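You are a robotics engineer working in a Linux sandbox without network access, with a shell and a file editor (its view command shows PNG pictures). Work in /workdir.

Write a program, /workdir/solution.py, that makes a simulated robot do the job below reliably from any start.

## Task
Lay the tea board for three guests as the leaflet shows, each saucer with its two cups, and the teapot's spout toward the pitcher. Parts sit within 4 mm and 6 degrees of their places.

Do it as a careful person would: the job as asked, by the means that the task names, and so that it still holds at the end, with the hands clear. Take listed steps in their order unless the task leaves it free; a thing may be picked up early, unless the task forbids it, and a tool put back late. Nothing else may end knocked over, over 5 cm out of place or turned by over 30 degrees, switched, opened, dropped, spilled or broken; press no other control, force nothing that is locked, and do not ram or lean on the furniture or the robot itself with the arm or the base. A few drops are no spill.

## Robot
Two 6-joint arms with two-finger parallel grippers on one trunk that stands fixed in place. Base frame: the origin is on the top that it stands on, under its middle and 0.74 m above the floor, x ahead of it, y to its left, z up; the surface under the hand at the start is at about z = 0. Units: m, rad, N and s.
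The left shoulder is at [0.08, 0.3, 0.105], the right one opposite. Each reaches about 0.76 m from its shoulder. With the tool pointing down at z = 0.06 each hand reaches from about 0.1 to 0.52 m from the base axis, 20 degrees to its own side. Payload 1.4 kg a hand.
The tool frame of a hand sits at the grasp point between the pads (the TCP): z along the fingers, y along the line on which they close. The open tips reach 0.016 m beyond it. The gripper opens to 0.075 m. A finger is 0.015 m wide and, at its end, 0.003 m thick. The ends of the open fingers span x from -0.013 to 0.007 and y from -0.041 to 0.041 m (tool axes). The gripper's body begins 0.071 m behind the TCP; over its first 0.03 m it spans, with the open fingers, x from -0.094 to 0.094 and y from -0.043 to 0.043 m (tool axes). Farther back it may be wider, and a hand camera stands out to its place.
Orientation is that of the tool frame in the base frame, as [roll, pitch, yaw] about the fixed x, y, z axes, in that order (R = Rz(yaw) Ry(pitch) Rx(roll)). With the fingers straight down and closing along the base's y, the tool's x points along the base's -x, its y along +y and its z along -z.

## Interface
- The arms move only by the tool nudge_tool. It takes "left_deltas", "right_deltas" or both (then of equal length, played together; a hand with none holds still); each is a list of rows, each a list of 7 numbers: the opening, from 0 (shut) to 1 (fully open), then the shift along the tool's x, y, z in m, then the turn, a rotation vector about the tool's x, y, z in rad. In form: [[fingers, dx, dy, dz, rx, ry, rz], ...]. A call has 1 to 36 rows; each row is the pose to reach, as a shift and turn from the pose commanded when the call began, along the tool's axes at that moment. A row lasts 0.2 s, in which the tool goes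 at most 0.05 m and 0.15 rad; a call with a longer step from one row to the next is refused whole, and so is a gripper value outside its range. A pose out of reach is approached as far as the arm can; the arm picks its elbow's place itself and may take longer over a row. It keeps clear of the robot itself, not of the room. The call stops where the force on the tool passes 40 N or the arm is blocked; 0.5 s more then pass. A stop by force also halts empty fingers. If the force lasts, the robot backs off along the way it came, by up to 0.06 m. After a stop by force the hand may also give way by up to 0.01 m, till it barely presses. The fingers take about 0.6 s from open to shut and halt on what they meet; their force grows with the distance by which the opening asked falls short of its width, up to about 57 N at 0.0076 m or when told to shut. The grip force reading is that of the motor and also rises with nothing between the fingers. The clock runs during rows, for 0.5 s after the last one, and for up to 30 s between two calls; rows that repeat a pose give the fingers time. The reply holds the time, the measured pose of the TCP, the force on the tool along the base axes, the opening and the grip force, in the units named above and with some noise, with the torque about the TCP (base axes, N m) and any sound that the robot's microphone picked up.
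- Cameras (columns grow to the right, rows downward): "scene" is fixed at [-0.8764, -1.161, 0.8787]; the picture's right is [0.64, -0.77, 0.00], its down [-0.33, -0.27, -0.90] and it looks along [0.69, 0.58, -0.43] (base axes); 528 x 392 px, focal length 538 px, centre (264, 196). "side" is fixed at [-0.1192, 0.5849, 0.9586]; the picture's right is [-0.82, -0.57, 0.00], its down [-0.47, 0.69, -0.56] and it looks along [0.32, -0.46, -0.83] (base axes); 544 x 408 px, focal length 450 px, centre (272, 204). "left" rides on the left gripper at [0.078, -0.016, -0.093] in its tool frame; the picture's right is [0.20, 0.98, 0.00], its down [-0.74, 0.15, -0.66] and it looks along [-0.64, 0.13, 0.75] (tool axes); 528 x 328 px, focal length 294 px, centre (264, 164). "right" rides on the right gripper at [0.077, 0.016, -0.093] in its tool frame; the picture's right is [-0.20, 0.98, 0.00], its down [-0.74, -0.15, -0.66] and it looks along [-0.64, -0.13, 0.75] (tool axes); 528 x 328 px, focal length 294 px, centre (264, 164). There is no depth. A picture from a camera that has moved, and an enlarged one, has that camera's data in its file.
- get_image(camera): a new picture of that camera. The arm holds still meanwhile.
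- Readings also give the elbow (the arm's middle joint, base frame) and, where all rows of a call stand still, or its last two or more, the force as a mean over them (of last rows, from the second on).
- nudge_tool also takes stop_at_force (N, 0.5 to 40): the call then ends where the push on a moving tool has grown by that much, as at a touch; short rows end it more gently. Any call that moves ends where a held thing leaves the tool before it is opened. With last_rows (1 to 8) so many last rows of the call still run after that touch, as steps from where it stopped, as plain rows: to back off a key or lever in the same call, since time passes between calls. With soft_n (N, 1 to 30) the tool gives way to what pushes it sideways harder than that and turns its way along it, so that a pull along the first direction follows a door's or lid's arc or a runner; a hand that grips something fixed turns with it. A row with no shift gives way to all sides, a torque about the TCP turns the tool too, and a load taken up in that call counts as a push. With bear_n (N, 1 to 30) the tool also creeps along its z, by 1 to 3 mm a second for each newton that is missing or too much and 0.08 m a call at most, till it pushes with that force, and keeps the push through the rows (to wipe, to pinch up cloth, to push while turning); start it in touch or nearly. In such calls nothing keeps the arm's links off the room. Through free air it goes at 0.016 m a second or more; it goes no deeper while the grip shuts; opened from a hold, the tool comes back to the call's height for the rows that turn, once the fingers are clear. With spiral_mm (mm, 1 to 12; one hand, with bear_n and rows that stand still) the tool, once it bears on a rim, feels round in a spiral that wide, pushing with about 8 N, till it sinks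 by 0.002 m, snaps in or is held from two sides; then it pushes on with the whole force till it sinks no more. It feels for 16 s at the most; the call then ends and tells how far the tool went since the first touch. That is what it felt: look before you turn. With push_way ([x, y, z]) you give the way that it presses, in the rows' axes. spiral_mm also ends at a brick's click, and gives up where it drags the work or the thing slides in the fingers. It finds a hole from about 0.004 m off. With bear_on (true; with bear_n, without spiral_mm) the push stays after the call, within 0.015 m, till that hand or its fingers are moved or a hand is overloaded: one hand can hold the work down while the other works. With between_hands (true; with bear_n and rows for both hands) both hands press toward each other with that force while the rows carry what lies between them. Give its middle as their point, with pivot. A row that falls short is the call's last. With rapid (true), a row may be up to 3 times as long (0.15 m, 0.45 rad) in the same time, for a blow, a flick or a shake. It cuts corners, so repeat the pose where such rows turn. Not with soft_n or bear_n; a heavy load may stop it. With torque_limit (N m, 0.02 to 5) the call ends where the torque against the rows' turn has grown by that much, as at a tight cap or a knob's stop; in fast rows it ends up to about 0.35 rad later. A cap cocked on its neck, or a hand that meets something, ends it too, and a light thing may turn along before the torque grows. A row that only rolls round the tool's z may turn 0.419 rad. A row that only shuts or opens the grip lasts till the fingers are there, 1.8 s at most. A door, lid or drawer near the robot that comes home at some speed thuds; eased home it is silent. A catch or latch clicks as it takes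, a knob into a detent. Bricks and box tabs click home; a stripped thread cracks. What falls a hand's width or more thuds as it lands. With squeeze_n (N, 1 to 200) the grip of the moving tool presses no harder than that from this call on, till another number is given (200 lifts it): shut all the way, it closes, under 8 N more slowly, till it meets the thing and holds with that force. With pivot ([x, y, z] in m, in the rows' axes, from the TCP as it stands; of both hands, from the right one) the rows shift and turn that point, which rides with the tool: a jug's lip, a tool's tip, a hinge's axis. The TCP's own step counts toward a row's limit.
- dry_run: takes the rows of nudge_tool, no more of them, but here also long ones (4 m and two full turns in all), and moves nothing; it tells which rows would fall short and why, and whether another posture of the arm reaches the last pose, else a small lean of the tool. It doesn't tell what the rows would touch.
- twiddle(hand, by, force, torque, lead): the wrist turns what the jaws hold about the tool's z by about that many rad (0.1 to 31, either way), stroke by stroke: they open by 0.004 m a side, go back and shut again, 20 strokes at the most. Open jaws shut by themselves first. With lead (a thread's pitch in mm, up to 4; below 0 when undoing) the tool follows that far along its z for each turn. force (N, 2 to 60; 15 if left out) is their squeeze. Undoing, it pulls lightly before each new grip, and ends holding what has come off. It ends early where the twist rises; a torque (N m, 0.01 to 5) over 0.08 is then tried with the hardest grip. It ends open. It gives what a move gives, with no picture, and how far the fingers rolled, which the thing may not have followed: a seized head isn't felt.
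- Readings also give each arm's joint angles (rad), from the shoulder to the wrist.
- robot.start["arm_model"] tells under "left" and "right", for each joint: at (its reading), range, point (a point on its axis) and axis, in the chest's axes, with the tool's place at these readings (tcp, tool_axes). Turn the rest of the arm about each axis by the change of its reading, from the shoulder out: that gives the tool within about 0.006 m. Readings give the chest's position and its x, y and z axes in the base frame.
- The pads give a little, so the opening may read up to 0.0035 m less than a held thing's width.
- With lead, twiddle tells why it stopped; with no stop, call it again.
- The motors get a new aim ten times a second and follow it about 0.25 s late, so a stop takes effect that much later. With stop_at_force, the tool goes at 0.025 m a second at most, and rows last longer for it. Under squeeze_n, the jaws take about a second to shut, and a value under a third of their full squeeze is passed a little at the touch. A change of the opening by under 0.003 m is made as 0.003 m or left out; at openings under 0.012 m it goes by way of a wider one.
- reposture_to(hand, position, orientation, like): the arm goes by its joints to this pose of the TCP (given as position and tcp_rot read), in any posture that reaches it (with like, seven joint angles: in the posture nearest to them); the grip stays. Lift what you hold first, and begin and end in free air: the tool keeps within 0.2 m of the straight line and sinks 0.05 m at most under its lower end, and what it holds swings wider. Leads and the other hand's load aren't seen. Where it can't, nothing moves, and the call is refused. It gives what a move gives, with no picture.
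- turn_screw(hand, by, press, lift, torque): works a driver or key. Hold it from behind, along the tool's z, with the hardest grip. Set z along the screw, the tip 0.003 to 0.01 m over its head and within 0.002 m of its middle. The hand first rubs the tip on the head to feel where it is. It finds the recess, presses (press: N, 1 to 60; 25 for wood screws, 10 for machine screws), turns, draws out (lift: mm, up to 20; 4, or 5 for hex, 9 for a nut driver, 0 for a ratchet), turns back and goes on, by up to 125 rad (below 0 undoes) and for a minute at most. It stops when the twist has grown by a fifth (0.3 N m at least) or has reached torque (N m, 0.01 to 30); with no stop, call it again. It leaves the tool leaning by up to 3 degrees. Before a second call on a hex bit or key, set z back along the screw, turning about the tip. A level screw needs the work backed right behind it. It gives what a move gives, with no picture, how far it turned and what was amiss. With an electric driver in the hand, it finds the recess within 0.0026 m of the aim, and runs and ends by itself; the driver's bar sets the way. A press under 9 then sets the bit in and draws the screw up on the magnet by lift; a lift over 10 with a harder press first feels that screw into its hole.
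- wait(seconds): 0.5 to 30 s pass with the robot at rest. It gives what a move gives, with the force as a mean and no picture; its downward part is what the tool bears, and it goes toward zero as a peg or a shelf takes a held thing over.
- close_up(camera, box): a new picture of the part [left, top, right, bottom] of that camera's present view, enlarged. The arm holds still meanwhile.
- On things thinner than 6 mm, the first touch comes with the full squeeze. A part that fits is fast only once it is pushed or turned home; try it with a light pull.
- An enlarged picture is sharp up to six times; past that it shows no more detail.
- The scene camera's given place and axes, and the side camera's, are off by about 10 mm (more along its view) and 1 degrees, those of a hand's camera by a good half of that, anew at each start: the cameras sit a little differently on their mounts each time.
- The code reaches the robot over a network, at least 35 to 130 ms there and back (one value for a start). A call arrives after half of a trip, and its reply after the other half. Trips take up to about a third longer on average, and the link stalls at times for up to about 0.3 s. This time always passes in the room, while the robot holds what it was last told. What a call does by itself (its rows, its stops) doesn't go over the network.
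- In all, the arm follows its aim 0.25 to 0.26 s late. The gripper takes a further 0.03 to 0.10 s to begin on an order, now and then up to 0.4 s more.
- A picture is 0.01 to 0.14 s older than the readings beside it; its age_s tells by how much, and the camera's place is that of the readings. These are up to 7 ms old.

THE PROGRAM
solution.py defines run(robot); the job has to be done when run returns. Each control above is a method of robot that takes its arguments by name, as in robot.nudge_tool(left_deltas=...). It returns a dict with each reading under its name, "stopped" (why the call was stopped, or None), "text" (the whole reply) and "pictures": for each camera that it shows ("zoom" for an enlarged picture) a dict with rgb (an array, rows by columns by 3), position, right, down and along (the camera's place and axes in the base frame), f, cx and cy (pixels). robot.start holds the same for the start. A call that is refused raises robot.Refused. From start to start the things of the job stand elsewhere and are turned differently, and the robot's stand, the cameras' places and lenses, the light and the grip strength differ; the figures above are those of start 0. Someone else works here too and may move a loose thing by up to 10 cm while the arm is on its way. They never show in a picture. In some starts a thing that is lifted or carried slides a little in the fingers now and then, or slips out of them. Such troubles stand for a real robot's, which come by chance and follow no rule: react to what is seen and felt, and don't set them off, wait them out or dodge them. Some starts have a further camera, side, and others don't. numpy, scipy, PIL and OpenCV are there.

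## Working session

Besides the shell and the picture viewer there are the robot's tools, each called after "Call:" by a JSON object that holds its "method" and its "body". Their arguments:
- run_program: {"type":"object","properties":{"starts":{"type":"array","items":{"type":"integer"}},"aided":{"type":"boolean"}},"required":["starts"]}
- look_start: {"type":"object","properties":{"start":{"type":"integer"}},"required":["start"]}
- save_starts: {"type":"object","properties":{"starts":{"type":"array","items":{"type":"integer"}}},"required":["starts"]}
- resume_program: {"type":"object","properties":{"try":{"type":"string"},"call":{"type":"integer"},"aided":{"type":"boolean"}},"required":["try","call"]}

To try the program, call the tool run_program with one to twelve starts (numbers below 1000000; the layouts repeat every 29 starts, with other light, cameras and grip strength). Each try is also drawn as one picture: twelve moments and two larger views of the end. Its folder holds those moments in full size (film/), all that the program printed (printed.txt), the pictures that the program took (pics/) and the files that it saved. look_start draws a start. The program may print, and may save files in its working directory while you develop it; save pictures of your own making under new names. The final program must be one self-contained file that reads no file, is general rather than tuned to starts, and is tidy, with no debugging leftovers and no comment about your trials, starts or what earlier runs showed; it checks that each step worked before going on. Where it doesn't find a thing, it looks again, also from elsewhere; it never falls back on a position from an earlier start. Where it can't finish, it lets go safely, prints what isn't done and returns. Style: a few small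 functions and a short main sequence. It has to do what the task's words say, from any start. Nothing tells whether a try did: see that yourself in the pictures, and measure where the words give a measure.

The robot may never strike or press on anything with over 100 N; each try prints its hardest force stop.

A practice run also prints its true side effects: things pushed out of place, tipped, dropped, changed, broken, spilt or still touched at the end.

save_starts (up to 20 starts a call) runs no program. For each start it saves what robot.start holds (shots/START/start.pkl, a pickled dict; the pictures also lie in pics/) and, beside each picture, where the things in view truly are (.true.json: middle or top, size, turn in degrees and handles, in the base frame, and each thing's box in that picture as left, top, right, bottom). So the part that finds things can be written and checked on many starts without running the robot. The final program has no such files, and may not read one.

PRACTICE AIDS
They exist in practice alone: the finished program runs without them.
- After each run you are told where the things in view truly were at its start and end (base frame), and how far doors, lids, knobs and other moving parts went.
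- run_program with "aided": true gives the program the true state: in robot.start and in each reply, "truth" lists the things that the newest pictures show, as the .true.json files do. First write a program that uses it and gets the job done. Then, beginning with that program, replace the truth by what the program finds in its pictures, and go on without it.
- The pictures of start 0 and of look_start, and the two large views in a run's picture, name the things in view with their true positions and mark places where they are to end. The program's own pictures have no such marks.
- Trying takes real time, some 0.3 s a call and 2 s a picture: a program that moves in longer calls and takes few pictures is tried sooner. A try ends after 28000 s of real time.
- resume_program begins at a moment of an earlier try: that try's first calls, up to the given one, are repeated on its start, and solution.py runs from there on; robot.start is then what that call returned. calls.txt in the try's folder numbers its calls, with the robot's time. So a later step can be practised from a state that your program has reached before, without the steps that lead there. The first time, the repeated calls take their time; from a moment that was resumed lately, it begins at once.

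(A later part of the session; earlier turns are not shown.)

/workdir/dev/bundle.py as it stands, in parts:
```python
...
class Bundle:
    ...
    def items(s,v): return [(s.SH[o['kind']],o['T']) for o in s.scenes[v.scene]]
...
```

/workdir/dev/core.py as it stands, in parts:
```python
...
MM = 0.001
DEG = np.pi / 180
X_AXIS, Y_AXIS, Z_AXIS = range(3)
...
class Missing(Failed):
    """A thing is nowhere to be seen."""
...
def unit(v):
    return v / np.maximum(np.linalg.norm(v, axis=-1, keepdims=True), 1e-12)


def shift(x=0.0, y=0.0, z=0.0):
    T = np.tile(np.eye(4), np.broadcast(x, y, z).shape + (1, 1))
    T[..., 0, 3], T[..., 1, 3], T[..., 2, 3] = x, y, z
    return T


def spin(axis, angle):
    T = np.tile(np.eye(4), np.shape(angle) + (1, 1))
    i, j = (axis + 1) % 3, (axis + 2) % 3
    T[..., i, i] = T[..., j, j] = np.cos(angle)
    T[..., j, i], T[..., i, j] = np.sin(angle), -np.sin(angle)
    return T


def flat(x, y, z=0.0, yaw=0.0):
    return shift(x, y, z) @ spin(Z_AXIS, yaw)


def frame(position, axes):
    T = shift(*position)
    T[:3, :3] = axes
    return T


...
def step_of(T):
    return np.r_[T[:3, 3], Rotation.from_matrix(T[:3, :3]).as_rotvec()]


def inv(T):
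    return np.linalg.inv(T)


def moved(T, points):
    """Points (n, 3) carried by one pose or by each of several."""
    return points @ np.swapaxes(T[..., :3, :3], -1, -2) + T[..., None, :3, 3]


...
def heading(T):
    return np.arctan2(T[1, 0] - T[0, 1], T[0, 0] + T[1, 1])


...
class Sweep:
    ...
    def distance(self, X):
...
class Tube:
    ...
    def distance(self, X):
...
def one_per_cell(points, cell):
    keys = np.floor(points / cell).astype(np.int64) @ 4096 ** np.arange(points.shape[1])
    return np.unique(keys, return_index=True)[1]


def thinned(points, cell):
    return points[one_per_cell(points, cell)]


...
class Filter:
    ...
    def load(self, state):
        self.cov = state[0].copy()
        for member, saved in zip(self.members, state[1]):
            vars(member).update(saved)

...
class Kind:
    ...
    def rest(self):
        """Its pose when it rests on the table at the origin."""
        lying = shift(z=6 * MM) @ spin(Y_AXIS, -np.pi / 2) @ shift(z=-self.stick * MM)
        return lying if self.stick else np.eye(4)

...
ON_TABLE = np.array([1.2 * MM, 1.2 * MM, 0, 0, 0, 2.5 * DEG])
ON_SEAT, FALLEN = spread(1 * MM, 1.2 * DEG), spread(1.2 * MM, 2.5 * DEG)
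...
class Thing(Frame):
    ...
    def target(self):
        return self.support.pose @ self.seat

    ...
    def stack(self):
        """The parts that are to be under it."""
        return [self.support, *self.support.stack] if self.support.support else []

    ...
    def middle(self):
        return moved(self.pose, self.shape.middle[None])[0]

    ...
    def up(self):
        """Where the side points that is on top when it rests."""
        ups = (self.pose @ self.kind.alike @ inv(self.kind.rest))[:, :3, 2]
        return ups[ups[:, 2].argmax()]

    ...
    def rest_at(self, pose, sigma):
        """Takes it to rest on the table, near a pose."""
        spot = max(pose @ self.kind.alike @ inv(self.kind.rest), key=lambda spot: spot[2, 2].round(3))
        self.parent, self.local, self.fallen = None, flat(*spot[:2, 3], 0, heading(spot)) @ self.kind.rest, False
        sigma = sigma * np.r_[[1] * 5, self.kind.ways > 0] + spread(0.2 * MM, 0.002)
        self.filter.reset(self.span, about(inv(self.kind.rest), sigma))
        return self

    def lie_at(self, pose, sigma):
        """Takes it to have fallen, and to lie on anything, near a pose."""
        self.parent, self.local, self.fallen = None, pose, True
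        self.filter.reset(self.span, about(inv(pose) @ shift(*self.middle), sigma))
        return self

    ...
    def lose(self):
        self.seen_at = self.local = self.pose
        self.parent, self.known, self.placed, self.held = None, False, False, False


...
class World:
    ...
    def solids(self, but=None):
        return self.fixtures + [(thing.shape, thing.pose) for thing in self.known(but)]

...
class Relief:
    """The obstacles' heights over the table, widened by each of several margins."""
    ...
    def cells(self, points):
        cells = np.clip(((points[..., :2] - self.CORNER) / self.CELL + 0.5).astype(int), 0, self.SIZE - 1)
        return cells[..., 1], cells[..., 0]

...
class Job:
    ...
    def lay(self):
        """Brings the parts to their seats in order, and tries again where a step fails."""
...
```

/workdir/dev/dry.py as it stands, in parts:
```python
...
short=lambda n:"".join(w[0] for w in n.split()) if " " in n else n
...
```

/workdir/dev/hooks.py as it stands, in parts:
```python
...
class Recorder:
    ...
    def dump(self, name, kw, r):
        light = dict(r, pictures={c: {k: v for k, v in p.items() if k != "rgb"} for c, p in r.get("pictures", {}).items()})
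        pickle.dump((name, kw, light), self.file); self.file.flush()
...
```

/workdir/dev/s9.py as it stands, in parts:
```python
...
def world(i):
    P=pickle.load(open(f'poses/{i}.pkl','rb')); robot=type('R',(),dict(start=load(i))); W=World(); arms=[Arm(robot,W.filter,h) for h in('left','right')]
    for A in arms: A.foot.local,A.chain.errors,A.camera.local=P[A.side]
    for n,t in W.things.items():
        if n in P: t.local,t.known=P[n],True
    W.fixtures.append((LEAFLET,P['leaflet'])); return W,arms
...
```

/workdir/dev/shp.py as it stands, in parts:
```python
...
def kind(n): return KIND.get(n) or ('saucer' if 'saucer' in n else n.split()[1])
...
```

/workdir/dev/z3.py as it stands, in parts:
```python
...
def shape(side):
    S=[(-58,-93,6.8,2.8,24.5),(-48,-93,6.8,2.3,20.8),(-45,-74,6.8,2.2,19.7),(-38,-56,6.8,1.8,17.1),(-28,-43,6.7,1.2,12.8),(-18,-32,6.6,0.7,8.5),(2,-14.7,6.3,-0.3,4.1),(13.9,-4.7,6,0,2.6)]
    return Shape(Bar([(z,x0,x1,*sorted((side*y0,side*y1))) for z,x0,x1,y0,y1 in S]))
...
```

```bash
cd /workdir/dev; cat dry.py; echo ----; cat d6.py; echo ----; cat s9.py | head -30; cat src/p1_math.py; cat ed.py
```

```text
"""dry.py layouts... : the job's logic and routes without a robot"""
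import sys,time,core; from core import *; import s9
np.set_printoptions(precision=0,suppress=True,linewidth=190)
short=lambda n:"".join(w[0] for w in n.split()) if " " in n else n
tilt=lambda G:round(np.arctan2(-G[2,0],-G[2,2])/DEG)
class Dry(Job):
    def __init__(s,W,arms,routes=True,all=False):
        s.world,s.arms,s.busy,s.cameras,s.out,s.routes,s.all,s.n=W,arms,None,[],[],routes,all,0; s.board,*s.parts=W.things.values(); core.note=s.note
        for A in arms: A.q=mirrored(A,PARK); A.gap=.075; A.load=None; A.follow=lambda *p,A=A:setattr(A,'q',p[-1])
    def note(s,tag,*a):
        if tag=='route':
            level=max(len(list(a[2](*leg))) for leg in zip(a[1],a[1][1:]))
            if level>2: s.out.append(f'tight{level}')
        if tag=='trouble': s.out.append(f'!{a[0]}'); raise Missing('stuck')
    def travel(s,arm,q):
        if s.routes: Job.travel(s,arm,q)
    def search(s,t):
        if t.seen_at is None: raise Missing(t.name)
        a=np.arccos(t.up[2].clip(-1,1))/DEG
        if t.name=='teapot':
            to=0 if a<36 else 51 if a<85 else 113 if a<140 else 180; u=t.pose[2,:3]; roll=np.arctan2(u[1],u[0]); roll=np.clip(abs(roll),1.1,2.0)*np.sign(roll)
            T=spin(Y_AXIS,-to*DEG)@spin(Z_AXIS,-roll); T=spin(Z_AXIS,np.arctan2(*t.up[1::-1])+np.pi)@T; t.local=shift(*t.pose[:2,3],-moved(T,t.shape.skin)[:,2].min())@T; s.out.append(f'[{a:.0f}>{to}]')
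        elif t.name.split()[-1] in('saucer','grate','pan','strainer') and a>25:
            to=0 if a<60 else 90 if a<110 and t.name!='strainer' else 180; s.out.append(f'[{a:.0f}>{to}]')
            T=pose_of(np.r_[0,0,0,unit(np.cross(t.up,[0,0,1]))*(a-to)*DEG])@shift(*-t.middle)@t.pose; t.local=shift(*t.middle[:2],-moved(T,t.shape.skin)[:,2].min())@T
        elif t.kind.stick and a>25:
            to=0 if a<45 else 90 if a<135 else 180; s.out.append(f'[{a:.0f}>{to}]'); T=pose_of(np.r_[0,0,0,unit(np.cross(t.up,[0,0,1]))*(a-to)*DEG])@shift(*-t.middle)@t.pose; t.local=shift(*t.middle[:2],-moved(T,t.shape.skin)[:,2].min())@T
        elif 100<a<125 and not t.kind.stick or t.name in('lid','strainer') and 25<a<80:
            T=pose_of(np.r_[0,0,0,unit(np.cross(t.up,[0,0,1]))*(a-(0 if t.name in('lid','strainer') else 63 if 'tasting' in t.name else 90))*DEG])@shift(*-t.middle)@t.pose; t.local=shift(*t.middle[:2],-moved(T,t.shape.skin)[:,2].min())@T
        t.known=True; t.lie_at(t.local,FALLEN) if t.toppled else t.rest_at(t.local,ON_TABLE)
    def free_hand(s): pass
    def advance(s,part,in_turn): s.part=part; Job.advance(s,part,in_turn)
    def drag(s,t,A,p,way): s.out.append(f'DRAG {short(t.name)} {A.side[0]} {way[:2,3]*1e3}'); t.local=way@t.local
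    def take(s,t,m):
        A=m.arm; k=m.kind or t.kind; s.n+=1
        if m.spot is not None or m.cost>2.2 or s.all: s.out.append(f"{'' if t is s.part else '('+short(s.part.name)+')'}{'R-'*int(t.toppled)}{short(t.name)}{'>' if m.spot is not None else ':'}{A.side[0]}{m.cost:.1f}/{tilt(t.pose@m.pick)},{tilt((t.target if m.spot is None else m.spot)@m.grip)}")
        A.gap=k.open_gap; s.travel(A,A.joints(standoff(t.pose@m.pick))); A.q=A.joints(shift(z=t.way_up)@t.pose@m.pick); A.gap=k.width*MM; A.load=t; t.local=inv(m.grip); t.parent=None; t.placed=t.fallen=False; s.grip=m.grip
    def put(s,A):
        t=A.load; s.travel(A,A.joints(shift(z=(t.kind.depth+15)*MM)@t.target@s.grip)); A.load=None; A.gap=t.kind.free_gap; A.q=A.joints(standoff(shift(z=t.kind.drop*MM)@t.target@s.grip)); t.parent,t.local=t.support,t.seat
    def put_aside(s,A,spot):
        t=A.load; s.travel(A,A.joints(shift(z=.02)@spot@s.grip)); A.load=None; A.gap=t.kind.free_gap; A.q=A.joints(standoff(spot@s.grip)); t.local=spot; t.release(None)
if __name__=='__main__':
    for i in map(int,sys.argv[1:]):
        W,arms=s9.world(i); t0=time.time(); job=Dry(W,arms,all=len(sys.argv)==2)
        for t in job.parts:
            if not t.known: t.known=t.placed=True; t.parent,t.local=t.support,t.seat; job.out.append('?'+t.name)
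        try: job.lay()
        except Failed as e: job.out.append(f'FAILED {e}')
        print(i,round(time.time()-t0),'s',job.n,*job.out,'| views',[len(list(lookouts(W,arms,p))) for p in moved(job.board.pose,np.array([[0,.09,.04],[0,-.09,.04]]))],flush=True)
----
"""identify on drop samples (k<29) and on the searches of runs"""
from dd import *
NAME = {'drip pan':'pan','bamboo grate':'grate','clay teapot':'teapot','teapot infuser':'infuser','clay lid':'lid','sharing pitcher':'pitcher','copper strainer':'strainer','tool block':'block','bamboo scoop':'scoop','pot brush':'brush'}
def searches(pat):
    for run in sorted(glob.glob('/workdir/runs/'+pat)):
        if not os.path.exists(run+'/searches.pkl'): continue
        seen=set()
        for s in pickles(run+'/searches.pkl'):
            stub=Stub(run); R=stub.R; job=restore(stub,s['state']); t=job.world.things[s['name']]; V=[]; tr=None
            for k in range(s['call']+1,min(s['call']+10,len(R))):
                if R[k][0]=='close_up' or len(V)==3 or (R[k][0]=='nudge_tool' and 'squeeze_n' in R[k][1]): break
                if R[k][0]=='nudge_tool':
                    for a in job.arms:
                        if a.side+'_deltas' in R[k][1]: a.read(R[k][2])
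                if R[k][0]=='get_image':
                    stub.k=k-1; V.append({a.side:a for a in job.arms}[R[k][1]['camera']].look()); tr=next((x for x in R[k][2].get('truth',[]) if NAME.get(x['name'],x['name'].replace('oblong ',''))==t.name),tr)
            key=(t.name,tr and tuple(np.round(tr['centre'],2)))
            if tr and key not in seen: seen.add(key); yield f"{run[-4:]}:{s['call']}",job,t,V,tr
def samples():
    for k in range(1,29):
        job,t,V,F,tr=sample(k); yield k,job,t,V,tr
def note(tag,*a):
    if tag=='fallen': L.append((round((a[1]-.4)*a[2]),('f' if a[0].fallen else 'S')+f'{np.arccos(a[0].up[2].clip(-1,1))/DEG:.0f}'))
def cases():
    import itertools
    return itertools.chain(samples(),searches('03*'))
if __name__=='__main__':
  core.note=note
  part,parts=map(int,sys.argv[1].split('/')); only=sys.argv[2:]
  for n,(k,job,t,V,tr) in enumerate(cases()):
    if n%parts!=part or only and str(k) not in only: continue
    W=job.world; c=np.array(tr['centre']); t0=time.process_time(); L=[]
    if sum(v.contains(moved(v.room,c[None])).all() for v in V)<2 or c[2]<0: continue
    C=W.clues(t,V); near=[p for p in C if not is_apart(p,[c],0.08)]
    if near: W.identify(t,V,near)
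    best={}
    for e,n in sorted(L,reverse=True): best.setdefault(n[0]+str(round(int(n[1:])/30)),f'{n}:{e}')
    tilt=np.arccos(t.pose[2,2].clip(-1,1))/DEG; err=np.linalg.norm(t.middle-c)*1e3
    good=t.known and err<16 and abs(tilt-tr['tilt'])<14
    print('ok ' if good else 'BAD',k,t.name,'truth',tr['tilt'],len(V),'clues',len(C),[np.round((p-c)*1e3).astype(int).tolist() for p in near],t.known and ('f' if t.fallen else 'S')+f'{tilt:.0f} {err:.0f}mm |',*list(best.values())[:3],f'{time.process_time()-t0:.0f}s',flush=True)
----
from s1 import *
def world(i):
    P=pickle.load(open(f'poses/{i}.pkl','rb')); robot=type('R',(),dict(start=load(i))); W=World(); arms=[Arm(robot,W.filter,h) for h in('left','right')]
    for A in arms: A.foot.local,A.chain.errors,A.camera.local=P[A.side]
    for n,t in W.things.items():
        if n in P: t.local,t.known=P[n],True
    W.fixtures.append((LEAFLET,P['leaflet'])); return W,arms
def tilt(G): return round(np.arctan2(-G[2,0],-G[2,2])/DEG)
if __name__=='__main__':
  for i in map(int,sys.argv[1:]):
    W,arms=world(i); t0=time.time(); out=[]
    for t in list(W.things.values())[1:]:
        for k in range(3):
            if not t.known: break
            NOTES.clear()
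            try: m=plan_move(W,arms,t)
            except Failed:
                n=NOTES[-1]; r=min(np.linalg.norm((t.pose-A.base)[:2,3]) for A in arms)
                out.append(f'!{t.name}(here {min(c.min() for c in n[2].values()):.1f} there {min(c.min() for c in n[3].values()):.1f} r={r:.2f})'); break
            if m.spot is not None or m.cost>1.8 or len(sys.argv)==2: out.append(f"{t.name}{'>' if m.spot is not None else ':'}{m.arm.side[0]}{m.cost:.1f}/{tilt(t.pose@m.pick)},{tilt((t.target if m.spot is None else m.spot)@m.grip)}")
            if m.spot is None: break
            t.local=m.spot
        t.local,t.known=t.target,True
    print(i,round(time.time()-t0),'s',' '.join(out),flush=True)
def short(n): return "".join(w[0] for w in n.split()) if " " in n else n
"""Lays the tea board for three guests, as the leaflet shows.

The hand cameras find every part by its colour and fit a model of its edges.
One Kalman filter holds the parts' poses and the errors of both arms, so each
picture also calibrates the arm that took it.
"""
from contextlib import suppress
from dataclasses import dataclass, replace
from functools import cached_property
from itertools import islice, product

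import cv2
import numpy as np
from scipy import ndimage
from scipy.sparse.csgraph import dijkstra
from scipy.spatial import ConvexHull
from scipy.spatial.transform import Rotation

MM = 0.001
DEG = np.pi / 180
X_AXIS, Y_AXIS, Z_AXIS = range(3)


class Failed(Exception):
    """A step did not work."""


class Missing(Failed):
    """A thing is nowhere to be seen."""


def best_of(options):
    """The option that begins with the highest merit."""
    return max(options, key=lambda option: option[0])


# ---------------------------------------------------------------- poses

def unit(v):
    return v / np.maximum(np.linalg.norm(v, axis=-1, keepdims=True), 1e-12)


def shift(x=0.0, y=0.0, z=0.0):
    T = np.tile(np.eye(4), np.broadcast(x, y, z).shape + (1, 1))
    T[..., 0, 3], T[..., 1, 3], T[..., 2, 3] = x, y, z
    return T


def spin(axis, angle):
    T = np.tile(np.eye(4), np.shape(angle) + (1, 1))
    i, j = (axis + 1) % 3, (axis + 2) % 3
    T[..., i, i] = T[..., j, j] = np.cos(angle)
    T[..., j, i], T[..., i, j] = np.sin(angle), -np.sin(angle)
    return T


def flat(x, y, z=0.0, yaw=0.0):
    return shift(x, y, z) @ spin(Z_AXIS, yaw)


def frame(position, axes):
    T = shift(*position)
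    T[:3, :3] = axes
    return T


def pose_of(step):
    """The pose given by a shift and a rotation vector."""
    return frame(step[:3], Rotation.from_rotvec(step[3:]).as_matrix())


def step_of(T):
    return np.r_[T[:3, 3], Rotation.from_matrix(T[:3, :3]).as_rotvec()]


def inv(T):
    return np.linalg.inv(T)


def moved(T, points):
    """Points (n, 3) carried by one pose or by each of several."""
    return points @ np.swapaxes(T[..., :3, :3], -1, -2) + T[..., None, :3, 3]


def adjoint(T):
    """Turns a small step in the frame T into one in T's parent frame."""
    R = T[:3, :3]
    return np.block([[R, np.cross(T[:3, 3], R.T).T], [np.zeros((3, 3)), R]])


def heading(T):
    return np.arctan2(T[1, 0] - T[0, 1], T[0, 0] + T[1, 1])


def spread(length, angle):
    return np.repeat([length, angle], 3)


def about(T, sigma):
    """The covariance of small steps that have these spreads in the frame T."""
    return adjoint(T) * np.square(sigma) @ adjoint(T).T


def sub(f,*pairs):
    p='/workdir/dev/'+(f if '/' in f or f.endswith('.py') else [x for x in __import__('glob').glob('/workdir/dev/src/'+f+'_*.py')][0][13:]); s=open(p).read()
    for a,b in zip(pairs[::2],pairs[1::2]):
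        assert s.count(a)==1,(s.count(a),a); s=s.replace(a,b)
    open(p,'w').write(s)
def between(f,a,b,new):
    p=__import__('glob').glob('/workdir/dev/src/'+f+'_*.py')[0]; s=open(p).read(); i=s.index(a); j=s.index(b,i) if b else len(s); open(p,'w').write(s[:i]+new+s[j:])
```

```bash
cd /workdir/dev; cat > phys.py <<'EOF'
"""a small rigid-body drop, for offline statistics only"""
from core import *
def settle(W,t,pose,v=(0,0,0),mu=0.7,steps=700,dt=0.002):
    sh=t.shape; P=np.vstack([thinned(np.vstack(sh.clouds),4*MM),*[thinned(l,2*MM) for l in sh.lumps]])
    g=np.random.default_rng(0).uniform(sh.low,sh.high,(6000,3)); g=g[sh.distance(g)<0.2*MM]; c=g.mean(0); g=g-c
    I=np.eye(3)*(g**2).sum(1).mean()-g.T@g/len(g); P=P-c; R=pose[:3,:3].copy(); x=pose[:3,3]+R@c; u=np.r_[v,0,0,0.]
    S=[(s,T,inv(T),moved(T,s.middle[None])[0]) for s,T in W.solids(but=t)]; E=np.eye(3)*0.6*MM; still=0
    for step in range(steps):
        u[2]-=9.81*dt; X=P@R.T+x; C=[(X[k],np.tile([0,0,1.],(len(k),1)),X[k,2]) for k in [np.flatnonzero(X[:,2]<2*MM)]]
        for s,T,Ti,m in S:
            if np.linalg.norm(m-x)>s.radius+sh.radius+.01: continue
            L=moved(Ti,X); k=np.flatnonzero(((L>s.low-2*MM)&(L<s.high+2*MM)).all(1))
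            if not len(k): continue
            d=s.distance(L[k]); k=k[d<2*MM]; d=d[d<2*MM]
            if len(k): C.append((X[k],unit(s.distance(L[k,None]+E)-s.distance(L[k,None]-E))@T[:3,:3].T,d))
        p,n,d=(np.concatenate(a) for a in zip(*C)); ok=np.linalg.norm(n,axis=1)>.5; p,n,d=p[ok],n[ok],d[ok]
        if len(d):
            o=np.argsort(d); k=o[one_per_cell(np.c_[p[o]/0.014,n[o]*1.1+.5]+50,1)]; k=k[np.argsort(d[k])[:16]]; p,n,d=p[k],n[k],d[k]
            a=unit(np.cross(n,[.3,.5,.1])); D=np.stack([n,a,np.cross(n,a)],1); J=np.concatenate([D,np.cross((p-x)[:,None],D)],2).reshape(-1,6)
            Mi=np.eye(6); Mi[3:,3:]=R@np.linalg.inv(I)@R.T; A=J@Mi@J.T; b=J@u; b[::3]+=np.where(d>0,d/dt,.1*d/dt); h=1/np.abs(np.linalg.eigvals(Mi@J.T@J)).max(); l=y=np.zeros(len(b))
            for it in range(60):
                z=(y-h*(A@y+b)).reshape(-1,3); z[:,0]=np.maximum(z[:,0],0); z[:,1:]*=np.minimum(1,mu*z[:,0]/(np.hypot(z[:,1],z[:,2])+1e-12))[:,None]; z=z.ravel(); y=z+(z-l)*it/(it+3); l=z
            u=(u+Mi@J.T@l)*.992
        x=x+u[:3]*dt; R=Rotation.from_rotvec(u[3:]*dt).as_matrix()@R
        still=still+1 if np.linalg.norm(u*[1,1,1,.03,.03,.03])<.006 else 0
        if still>30: break
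    return frame(x-R@c,R)
EOF
cat > mkdrops.py <<'EOF'
import sys,pickle,time,s9; from phys import *
def scene(seed):
    rng=np.random.default_rng(seed); W,arms=s9.world(seed%29); parts=list(W.things.values())[1:]; t=parts[seed%len(parts)]
    for p in parts[:parts.index(t)]: p.parent,p.local,p.known,p.placed=p.support,p.seat,True,True
    return rng,W,arms,t
if __name__=='__main__':
  out={}
  for seed in range(*map(int,sys.argv[1].split(':'))):
    rng,W,arms,t=scene(seed)
    if not all(p.known for p in W.things.values()): continue
    relief=Relief(W.solids(but=t)); a,b=t.middle[:2],t.target[:2,3]; f=rng.uniform(0.1,1); at=a+(b-a)*f+rng.normal(size=2)*.03*np.sin(np.pi*f)
    pose=flat(*at,0,rng.uniform(0,6.3))@spin(X_AXIS,rng.normal()*.2)@(spin(Y_AXIS,f*np.pi/2) if t.kind.stick else np.eye(4))@t.kind.rest@shift(*-t.shape.middle); P=moved(pose,t.shape.skin)
    pose=shift(z=rng.uniform(.02,.08)+(relief.widened[relief.cells(P)][:,2]-P[:,2]).max())@pose
    out[seed]=settle(W,t,pose,[*unit(b-a)*rng.uniform(0,.2),0],mu=rng.uniform(.5,1))
  pickle.dump(out,open(f'drops_{sys.argv[1]}.pkl','wb'))
EOF
export OMP_NUM_THREADS=1 OPENBLAS_NUM_THREADS=1; time python mkdrops.py 0:19; python - <<'EOF'
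from mkdrops import *
np.set_printoptions(precision=0,suppress=True)
for seed,pose in pickle.load(open('drops_0:19.pkl','rb')).items():
    _,W,arms,t=scene(seed); t.lie_at(pose,FALLEN); print(seed,t.name,(inv(W.things['board'].pose)@[*t.middle,1])[:3]*1e3,round(np.arccos(t.up[2].clip(-1,1))/DEG),round(moved(pose,t.shape.skin)[:,2].min()*1e3))
EOF
```

```text
0 pan [-49.  -7.  40.] 0 25
1 grate [ 42. -73.  35.] 3 25
2 teapot [  82. -213.   37.] 82 0
3 infuser [ -37. -391.   24.] 0 0
4 lid [ 42.  25. 128.] 8 110
5 pitcher [  45. -145.   58.] 0 25
6 strainer [ 158. -250.    9.] 0 0
7 block [ 40. -76. 114.] 36 74
8 scoop [106.  73.  28.] 23 2
9 brush [ -7. 126.  31.] 0 25
10 green saucer [-59. 113.  32.] 0 25
11 white saucer [207. 249.   6.] 0 0
12 blue saucer [-127.   81.   20.] 23 0
13 green aroma cup [-79. 173.  50.] 0 25
14 white aroma cup [-144.   64.   16.] 89 0
15 blue aroma cup [-11. -59.  41.] 89 25
16 green tasting cup [ 44. 205.  25.] 146 0
17 white tasting cup [-25.  62.  45.] 61 25
18 blue tasting cup [-160.   44.   15.] 0 0
real	0m11.532s
user	0m10.778s
sys	0m0.218s
```

```bash
cd /workdir/dev; export OMP_NUM_THREADS=1 OPENBLAS_NUM_THREADS=1; cat > dry3.py <<'EOF'
"""dry3.py part/parts | seeds... : the job's logic on simulated drops"""
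from dry import *; from mkdrops import scene,settle; import pickle,glob,os
DROPS={k:v for f in glob.glob('drops_*.pkl') for k,v in pickle.load(open(f,'rb')).items()}
ang=lambda t:round(np.arccos(t.up[2].clip(-1,1))/DEG)
def perceive(W,t,pose):
    t.known=True; t.lie_at(pose,FALLEN); low=moved(pose,t.shape.skin)[:,2].min()
    if ang(t)<4 and low<3*MM: t.rest_at(pose,ON_TABLE)
    elif any(np.abs(step_of(inv(t.target)@pose@turn)*[1,1,2,.04,.04,.04*(t.kind.ways>0)]).max()<2*MM for turn in t.kind.alike): t.parent,t.local,t.fallen=t.support,t.seat,False
class Dry3(Dry):
    def note(s,tag,*a):
        if tag=='trouble':
            s.out.append(f'!{str(a[0])[:11]}'); s.troubles=getattr(s,'troubles',0)+1
            if s.troubles>1: raise Missing('stuck')
    def search(s,t): perceive(s.world,t,settle(s.world,t,t.local)); s.out.append(f'[{ang(t)}]')
    def drag(s,t,A,p,way,*a):
        s.out.append(f"{'SHOVE' if t.fallen else 'DRAG'} {short(t.name)} {A.side[0]} {way[:3,3]*1e3}"); t.local=way@t.local; t.lose()
def case(seed):
    _,W,arms,t=scene(seed); perceive(W,t,DROPS[seed]); return W,arms,t
def finish(seed):
    W,arms,t=case(seed); where=(inv(W.things['board'].pose)@[*t.middle,1])[:3]*1e3; low=moved(t.pose,t.shape.skin)[:,2].min(); a=ang(t)
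    if not t.fallen: return print('plain',seed,t.name,flush=True)
    t0=time.time(); job=Dry3(W,arms,routes=False,all=True); job.parts=job.parts[:job.parts.index(t)+1]; tag='ok'
    try: job.lay()
    except Failed as e: tag='FAIL'
    print(tag,seed,t.name,where,f'{a}deg low{low*1e3:.0f}',round(time.time()-t0),'s',*job.out[:14],flush=True)
if __name__=='__main__':
    if '/' in sys.argv[1]:
        k,n=map(int,sys.argv[1].split('/')); seeds=(list(map(int,sys.argv[2:])) or sorted(DROPS))[k::n]
    else: seeds=map(int,sys.argv[1:])
    for seed in seeds: finish(seed)
EOF
rm drops_0:19.pkl; (python mkdrops.py 0:285 &  python mkdrops.py 285:570; wait); (timeout 330 python dry3.py 0/2 > o1.txt & timeout 330 python dry3.py 1/2 > o2.txt; wait); cat o1.txt o2.txt | cut -d' ' -f1 | sort | uniq -c; grep -h FAIL o1.txt o2.txt | cut -c1-200
```

```text
      9 FAIL
    198 ok
     71 plain
FAIL 84 scoop [ 89. 101.  48.] 43deg low1 14 s (scoop)lid>l2.6/35,35 (scoop)infuser>r2.8/40,40 (scoop)teapot>r3.2/35,35 (scoop)grate>l2.7/5,5 (scoop)pan>l2.7/0,0 (scoop)block>l1.9/10,10 !no hand can [
FAIL 122 scoop [ 44. 157.  70.] 90deg low9 33 s R-scoop>l6.9/-17,-29 [180] R-scoop>l4.2/0,0 [180] R-scoop>r4.4/-20,-20 [180] R-scoop>r4.2/0,0 [180] R-scoop>r4.3/0,0 [180] R-scoop>r4.7/0,0 [180] R-scoo
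FAIL 192 teapot [132. -64.  37.] 82deg low0 5 s (teapot)brush>r3.3/45,45 !no hand can [0] !no hand can
FAIL 21 teapot [127. -82.  46.] 91deg low5 4 s !no hand can [0] !no hand can
FAIL 27 scoop [109. 168.  15.] 83deg low0 5 s (scoop)gs>l1.8/5,5 (scoop)block>l2.2/5,5 !no hand can [90] !no hand can
FAIL 107 blue saucer [-22.  15.  38.] 11deg low25 3 s !no hand can [0] !no hand can
FAIL 109 white aroma cup [146. 118.  15.] 89deg low-0 3 s !no hand can [90] !no hand can
FAIL 217 scoop [ 36. 140.  70.] 179deg low64 31 s R-scoop>l6.5/50,49 [180] R-scoop>l4.2/10,10 [180] R-scoop>l4.5/-10,-10 [180] (scoop)wtc>l2.3/0,0 R-scoop>l4.2/0,0 [180] R-scoop>l4.2/10,10 [180] R-sco
FAIL 255 scoop [ 87. 121.  31.] 180deg low25 11 s (scoop)block>l2.4/10,10 R-scoop>l5.1/0,0 [180] R-scoop>r4.2/0,0 [180] R-scoop>r4.2/10,10 [180] R-scoop>r4.2/10,10 [180] R-scoop>r4.2/-10,-10 [180] R-s
```

```bash
cd /workdir/dev; export OMP_NUM_THREADS=1 OPENBLAS_NUM_THREADS=1; cat o1.txt o2.txt > base3.txt; S=$(python - <<'EOF'
import pickle,glob
done={int(l.split()[1]) for l in open('base3.txt')}
print(*[k for f in glob.glob('drops_*.pkl') for k in pickle.load(open(f,'rb')) if k not in done])
EOF
); (timeout 560 python dry3.py 0/2 $S > o1.txt & timeout 560 python dry3.py 1/2 $S > o2.txt; wait); cat o1.txt o2.txt >> base3.txt; cat base3.txt | cut -d' ' -f1 | sort | uniq -c; grep -h FAIL o1.txt o2.txt | cut -c1-200
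```

```text
     26 FAIL
    393 ok
    151 plain
FAIL 332 brush [111. -43.  25.] 28deg low0 14 s (brush)strainer>r2.2/30,30 (brush)pitcher>l2.7/25,25 (brush)lid>l2.1/30,30 (brush)infuser>l2.3/25,25 (brush)teapot>l2.8/30,30 (brush)grate>l2.2/-5,-5 (b
FAIL 334 white saucer [-35. 135.  38.] 169deg low25 4 s !no hand can [0] !no hand can
FAIL 388 scoop [135. 164.   6.] 180deg low-0 13 s (scoop)block>l2.5/30,30 (scoop)lid>r2.3/-25,-25 (scoop)infuser>r2.0/20,20 (scoop)infuser>r2.8/-20,-20 (scoop)teapot>r2.7/15,15 (scoop)grate>l2.6/45,45
FAIL 400 grate [ -96. -154.   22.] 30deg low0 3 s !no hand can [30] !no hand can
FAIL 464 scoop [155. 152.   9.] 90deg low-0 4 s (scoop)ws>l2.5/0,0 !no hand can [90] !no hand can
FAIL 482 block [138. -16.  23.] 108deg low0 2 s !no hand can [0] !no hand can
FAIL 258 white saucer [-105.  166.   22.] 41deg low-0 28 s (ws)gs>l1.8/-5,-5 (ws)gs>l2.0/0,0 (ws)gs>l2.0/0,0 (ws)gs>l2.0/0,0 (ws)gs>l2.0/0,0 (ws)gs>l2.0/0,0 (ws)gs>l2.0/0,0 (ws)gs>l2.0/0,0 (ws)gs>l2.0
FAIL 353 white saucer [-10. 123.  51.] 46deg low26 10 s (ws)lid>l2.6/35,35 (ws)infuser>r2.6/40,40 (ws)teapot>l2.8/25,25 (ws)grate>l2.4/0,0 (ws)scoop>l3.9/65,-25 (ws)brush>r2.7/60,-30 (ws)block>l1.8/10
FAIL 369 scoop [ 86. 150.  33.] 91deg low22 13 s (scoop)block>l2.4/5,5 (scoop)lid>l2.6/35,35 (scoop)infuser>l2.2/10,10 (scoop)teapot>l2.8/25,25 (scoop)grate>l2.5/-15,-15 (scoop)pan>l2.6/-10,-10 (scoop
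FAIL 371 green saucer [-89. 189.  19.] 30deg low-0 2 s !no hand can [30] !no hand can
FAIL 407 scoop [ 68. 109.  31.] 180deg low25 11 s (scoop)lid>r2.0/20,20 (scoop)infuser>l2.7/30,30 (scoop)teapot>l2.8/25,25 (scoop)grate>r2.1/15,15 (scoop)pan>r2.6/10,10 (scoop)block>l2.2/15,15 !no han
FAIL 429 white saucer [-6. -7. 50.] 90deg low25 7 s (ws)lid>l2.5/35,35 (ws)infuser>l2.9/-20,-20 (ws)teapot>l2.8/20,20 !no hand can [0] !no hand can
FAIL 467 white saucer [ 32. 115.  50.] 114deg low26 5 s (ws)scoop>l3.9/70,-20 (ws)brush>l2.6/55,-35 !no hand can [11] !no hand can
FAIL 489 white aroma cup [ -1. 111.  41.] 90deg low25 26 s (wac)scoop>l3.8/55,-35 (wac)brush>l2.6/55,-35 R-wac>l6.2/20,20 [89] R-wac>l2.3/49,-40 [0] scoop>l3.0/-10,-10 scoop>l3.0/-10,-10 scoop>l3.0/-1
FAIL 509 blue aroma cup [123. 180.  15.] 89deg low0 2 s !no hand can [90] !no hand can
FAIL 521 scoop [70. 99. 31.] 180deg low25 27 s R-scoop>l4.4/10,10 [180] R-scoop>r4.4/-10,-10 [180] R-scoop>r4.2/-10,-10 [180] R-scoop>r4.2/10,10 [180] R-scoop>r4.2/10,10 [180] R-scoop>r4.2/10,10 [180]
FAIL 561 green saucer [ 25. 225.  29.] 37deg low0 2 s !no hand can [0] !no hand can
```

```bash
cd /workdir/dev; export OMP_NUM_THREADS=1 OPENBLAS_NUM_THREADS=1; cat > t30.py <<'EOF'
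from dry3 import *
W,arms,t=case(489); job=Dry3(W,arms,routes=False,all=True); job.parts=job.parts[:job.parts.index(t)+1]
def note(tag,*a):
    if tag=='plan':
        t,here,there,m=a; print(t.name,t.middle*1e3,round(heading(t.pose@inv(t.kind.rest))/DEG),'here',[f'{c.min():.1f}' for c in here.values()],'there',[f'{c.min():.1f}' for c in there.values()],'direct',[f'{(here[A].min(0)+there[A].min(0)).min():.1f}' for A in arms],f'{m.cost:.1f}',None if m.spot is None else m.spot[:2,3]*1e3)
core.note=note
for k in range(8): job.step()
EOF
python t30.py; awk '{print NF}' base3.txt | sort -n | uniq -c | tr '\n' ' '; grep -h "^ok" base3.txt | awk 'NF>17' | cut -c1-170 | head -30
```

```text
scoop [423.  40.  93.] -179 here ['1.4', '1.6'] there ['0.5', '0.6'] direct ['2.0', '2.2'] 3.8 [128.  81.]
brush [387.  40.  89.] 0 here ['0.6', '0.7'] there ['0.4', '0.6'] direct ['1.0', '1.3'] 2.6 [436. 387.]
scoop [170. 136.   6.] -127 here ['1.1', '1.6'] there ['0.4', '0.5'] direct ['4.5', 'inf'] 3.0 [128.  81.]
scoop [170. 136.   6.] -127 here ['1.1', '1.6'] there ['0.4', '0.5'] direct ['4.5', 'inf'] 3.0 [128.  81.]
scoop [170. 136.   6.] -127 here ['1.1', '1.6'] there ['0.4', '0.5'] direct ['4.5', 'inf'] 3.0 [128.  81.]
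scoop [170. 136.   6.] -127 here ['1.1', '1.6'] there ['0.4', '0.5'] direct ['4.5', 'inf'] 3.0 [128.  81.]
     70 3      20 4      61 5      38 11     117 12      45 13      51 14      52 15      20 16      43 17      12 18      10 19       1 20       6 21       3 22       2 23       8 24       8 25       1 26       1 27       1 28 ok 16 green tasting cup [ 44. 205.  25.] 146deg low0 7 s R-gtc>l6.4/33,33 [180] R-gtc>l4.0/-30,45 [0] gtc:l0.8/10,10
ok 34 blue aroma cup [ 51. 340.  15.] 89deg low-0 5 s R-bac>l5.5/8,8 [89] R-bac>l2.6/39,-50 [0] bac:l0.8/15,15
ok 72 blue aroma cup [  2. -77.  40.] 89deg low25 5 s R-bac>r6.8/41,41 [89] R-bac>l2.3/-29,60 [0] bac:l1.3/35,35
ok 160 scoop [110.  99.  29.] 56deg low0 19 s (scoop)block>l2.2/20,20 (scoop)lid>l2.6/35,35 (scoop)infuser>r2.7/40,40 (scoop)teapot>l2.5/20,20 (scoop)grate>l2.6/-15,-15 (
ok 166 white aroma cup [  7. 222.  16.] 89deg low0 5 s R-wac>l5.9/-16,-16 [89] R-wac>r2.9/49,-40 [0] wac:r1.5/45,45
ok 186 blue aroma cup [-5. 83. 41.] 89deg low25 15 s (bac)lid>r2.6/35,35 (bac)infuser>r2.0/15,15 (bac)teapot>r3.1/25,25 (bac)grate>r2.0/15,15 R-bac>r6.6/-1,-1 [89] R-bac>
ok 240 blue saucer [ 1. 91. 67.] 49deg low25 9 s (bs)lid>l2.2/25,25 (bs)infuser>l2.4/25,25 (bs)teapot>r2.7/25,25 R-bs>r12.5/17,17 [0] teapot:r1.3/20,20 infuser:l1.0/30,30
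ok 17 white tasting cup [-25.  62.  45.] 61deg low25 8 s (wtc)gtc>r2.2/15,15 R-wtc>r9.4/39,39 [62] R-wtc>l1.5/-22,40 [0] gtc:r1.0/25,25 wtc:r1.4/45,45
ok 59 teapot [133.  -3.  37.] 82deg low0 14 s (teapot)brush>r3.0/-10,-10 (teapot)scoop>l3.5/40,40 (teapot)grate>l2.0/25,25 (teapot)pan>r2.1/10,10 R-teapot>r9.3/18,18 [80]
ok 67 green saucer [-28. 225.  31.] 64deg low2 9 s (gs)bac>l2.4/-25,-25 (gs)scoop>l3.8/65,-25 (gs)brush>l2.6/55,-35 (gs)block>l2.0/15,15 !no hand can [16] gs>l3.1/9,-5 bl
ok 151 blue tasting cup [-31.  60.  45.] 32deg low25 23 s (btc)gtc>l2.0/10,10 (btc)gac>l1.8/15,15 (btc)gs>r2.1/10,10 (btc)wac>l2.2/25,25 R-btc>r1.4/12,-20 [0] gs:r1.0/10,
ok 187 green tasting cup [-115.   80.   22.] 81deg low0 8 s (gtc)gac>l1.9/10,10 R-gtc>l6.4/10,10 [62] R-gtc>l1.7/-22,40 [0] gac:l0.9/5,5 gtc:l1.0/30,30
ok 205 blue aroma cup [-14. -80.  41.] 89deg low25 6 s R-bac>l6.7/-18,-18 [89] R-bac>l5.5/-2,-2 [89] R-bac>l2.5/49,-40 [0] bac:l0.8/15,15
ok 338 blue aroma cup [-10.  74.  41.] 90deg low26 12 s (bac)lid>r2.5/40,40 (bac)infuser>r2.7/40,40 (bac)teapot>l2.8/30,30 (bac)grate>l1.8/5,5 R-bac>l5.7/50,-40 [0] grate
ok 446 brush [19. 96. 31.] 0deg low25 12 s (brush)lid>r2.3/-25,-25 (brush)infuser>r2.0/20,20 (brush)teapot>l3.3/40,40 (brush)grate>r1.9/-10,-10 (brush)pan>r1.8/5,5 brush>
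ok 488 green aroma cup [ 43. 296.  16.] 89deg low-0 4 s R-gac>l5.6/24,24 [89] R-gac>r2.3/39,-50 [0] gac:l1.4/45,45
ok 502 scoop [ 67. 107.  35.] 90deg low25 14 s (scoop)lid>l2.5/35,35 (scoop)infuser>l2.6/30,30 (scoop)teapot>l2.8/25,25 (scoop)grate>l2.7/-10,-10 (scoop)pan>l1.9/0,0 R-sc
ok 540 scoop [143.  63.  21.] 171deg low8 10 s (scoop)lid>r2.2/25,25 (scoop)infuser>r2.5/25,25 (scoop)teapot>r2.9/25,25 R-scoop>l5.0/34,28 [90] R-scoop>l4.2/17,15 [0] tea
ok 546 white aroma cup [-10.  76.  49.] 55deg low25 5 s R-wac>l6.5/35,35 [89] R-wac>r5.5/15,15 [89] R-wac>r2.4/-29,60 [0] wac:r1.4/40,40
ok 321 white tasting cup [-33.  58.  46.] 76deg low25 12 s (wtc)wac>r2.5/20,20 (wtc)ws>r2.4/15,15 R-wtc>l7.4/3,3 [62] R-wtc>l2.2/21,-40 [0] ws:r1.2/25,25 wac:r1.1/25,25 w
ok 351 brush [26. 70. 84.] 62deg low25 8 s (brush)lid>l2.5/35,35 (brush)infuser>l2.9/20,20 (brush)teapot>l3.2/15,15 R-brush>l1.6/62,0 [0] teapot:l1.5/25,25 infuser:l1.1/1
ok 357 blue aroma cup [  1. 111.  41.] 89deg low25 10 s (bac)scoop>l4.0/60,-30 (bac)brush>l2.6/55,-35 (bac)block>l2.5/10,10 R-bac>l5.9/21,21 [89] R-bac>r2.2/39,-50 [0] bl
ok 415 green tasting cup [-10. 101.  45.] 62deg low25 9 s (gtc)scoop>l4.0/60,-30 (gtc)brush>l2.6/55,-35 (gtc)block>l2.5/10,10 R-gtc>l3.7/21,-40 [0] block:l1.1/15,15 scoop
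ok 483 scoop [65. 93. 31.] 0deg low25 12 s (scoop)lid>r2.5/40,40 (scoop)infuser>r2.7/40,40 (scoop)teapot>r3.1/35,35 (scoop)grate>l2.1/-10,-10 (scoop)pan>l2.5/-10,-10 scoo
ok 491 green tasting cup [  2. 106.  45.] 62deg low25 13 s (gtc)lid>l2.1/20,20 (gtc)infuser>r2.1/25,25 (gtc)teapot>r2.7/20,20 (gtc)grate>r2.0/15,15 R-gtc>l1.6/-12,50 [0] 
ok 517 lid [ 49. -60.  40.] 134deg low26 9 s (lid)infuser>l2.2/10,10 (lid)teapot>l2.8/20,20 (lid)grate>l2.2/-5,-5 R-lid>r5.4/-27,53 [0] grate:l1.2/5,5 teapot:l1.4/-15,-15
ok 541 brush [26. 69. 84.] 62deg low25 8 s (brush)lid>r2.5/40,40 (brush)infuser>r2.7/40,40 (brush)teapot>r3.2/35,35 R-brush>l1.5/62,0 [0] teapot:r1.6/40,40 infuser:r1.2/4
ok 543 white saucer [ 40. 137.  47.] 42deg low25 15 s (ws)scoop>l3.9/70,-20 (ws)brush>l2.6/55,-35 (ws)block>l7.2/35,35 (ws)gs>l2.2/-5,-5 (ws)lid>l2.3/15,15 (ws)infuser>l2
ok 557 strainer [  51. -197.   24.] 147deg low1 7 s R-strainer>r9.5/17,17 [180] R-strainer>r8.6/-10,-10 [180] R-strainer>l6.9/50,-58 [0] strainer:r1.1/-20,-20
```

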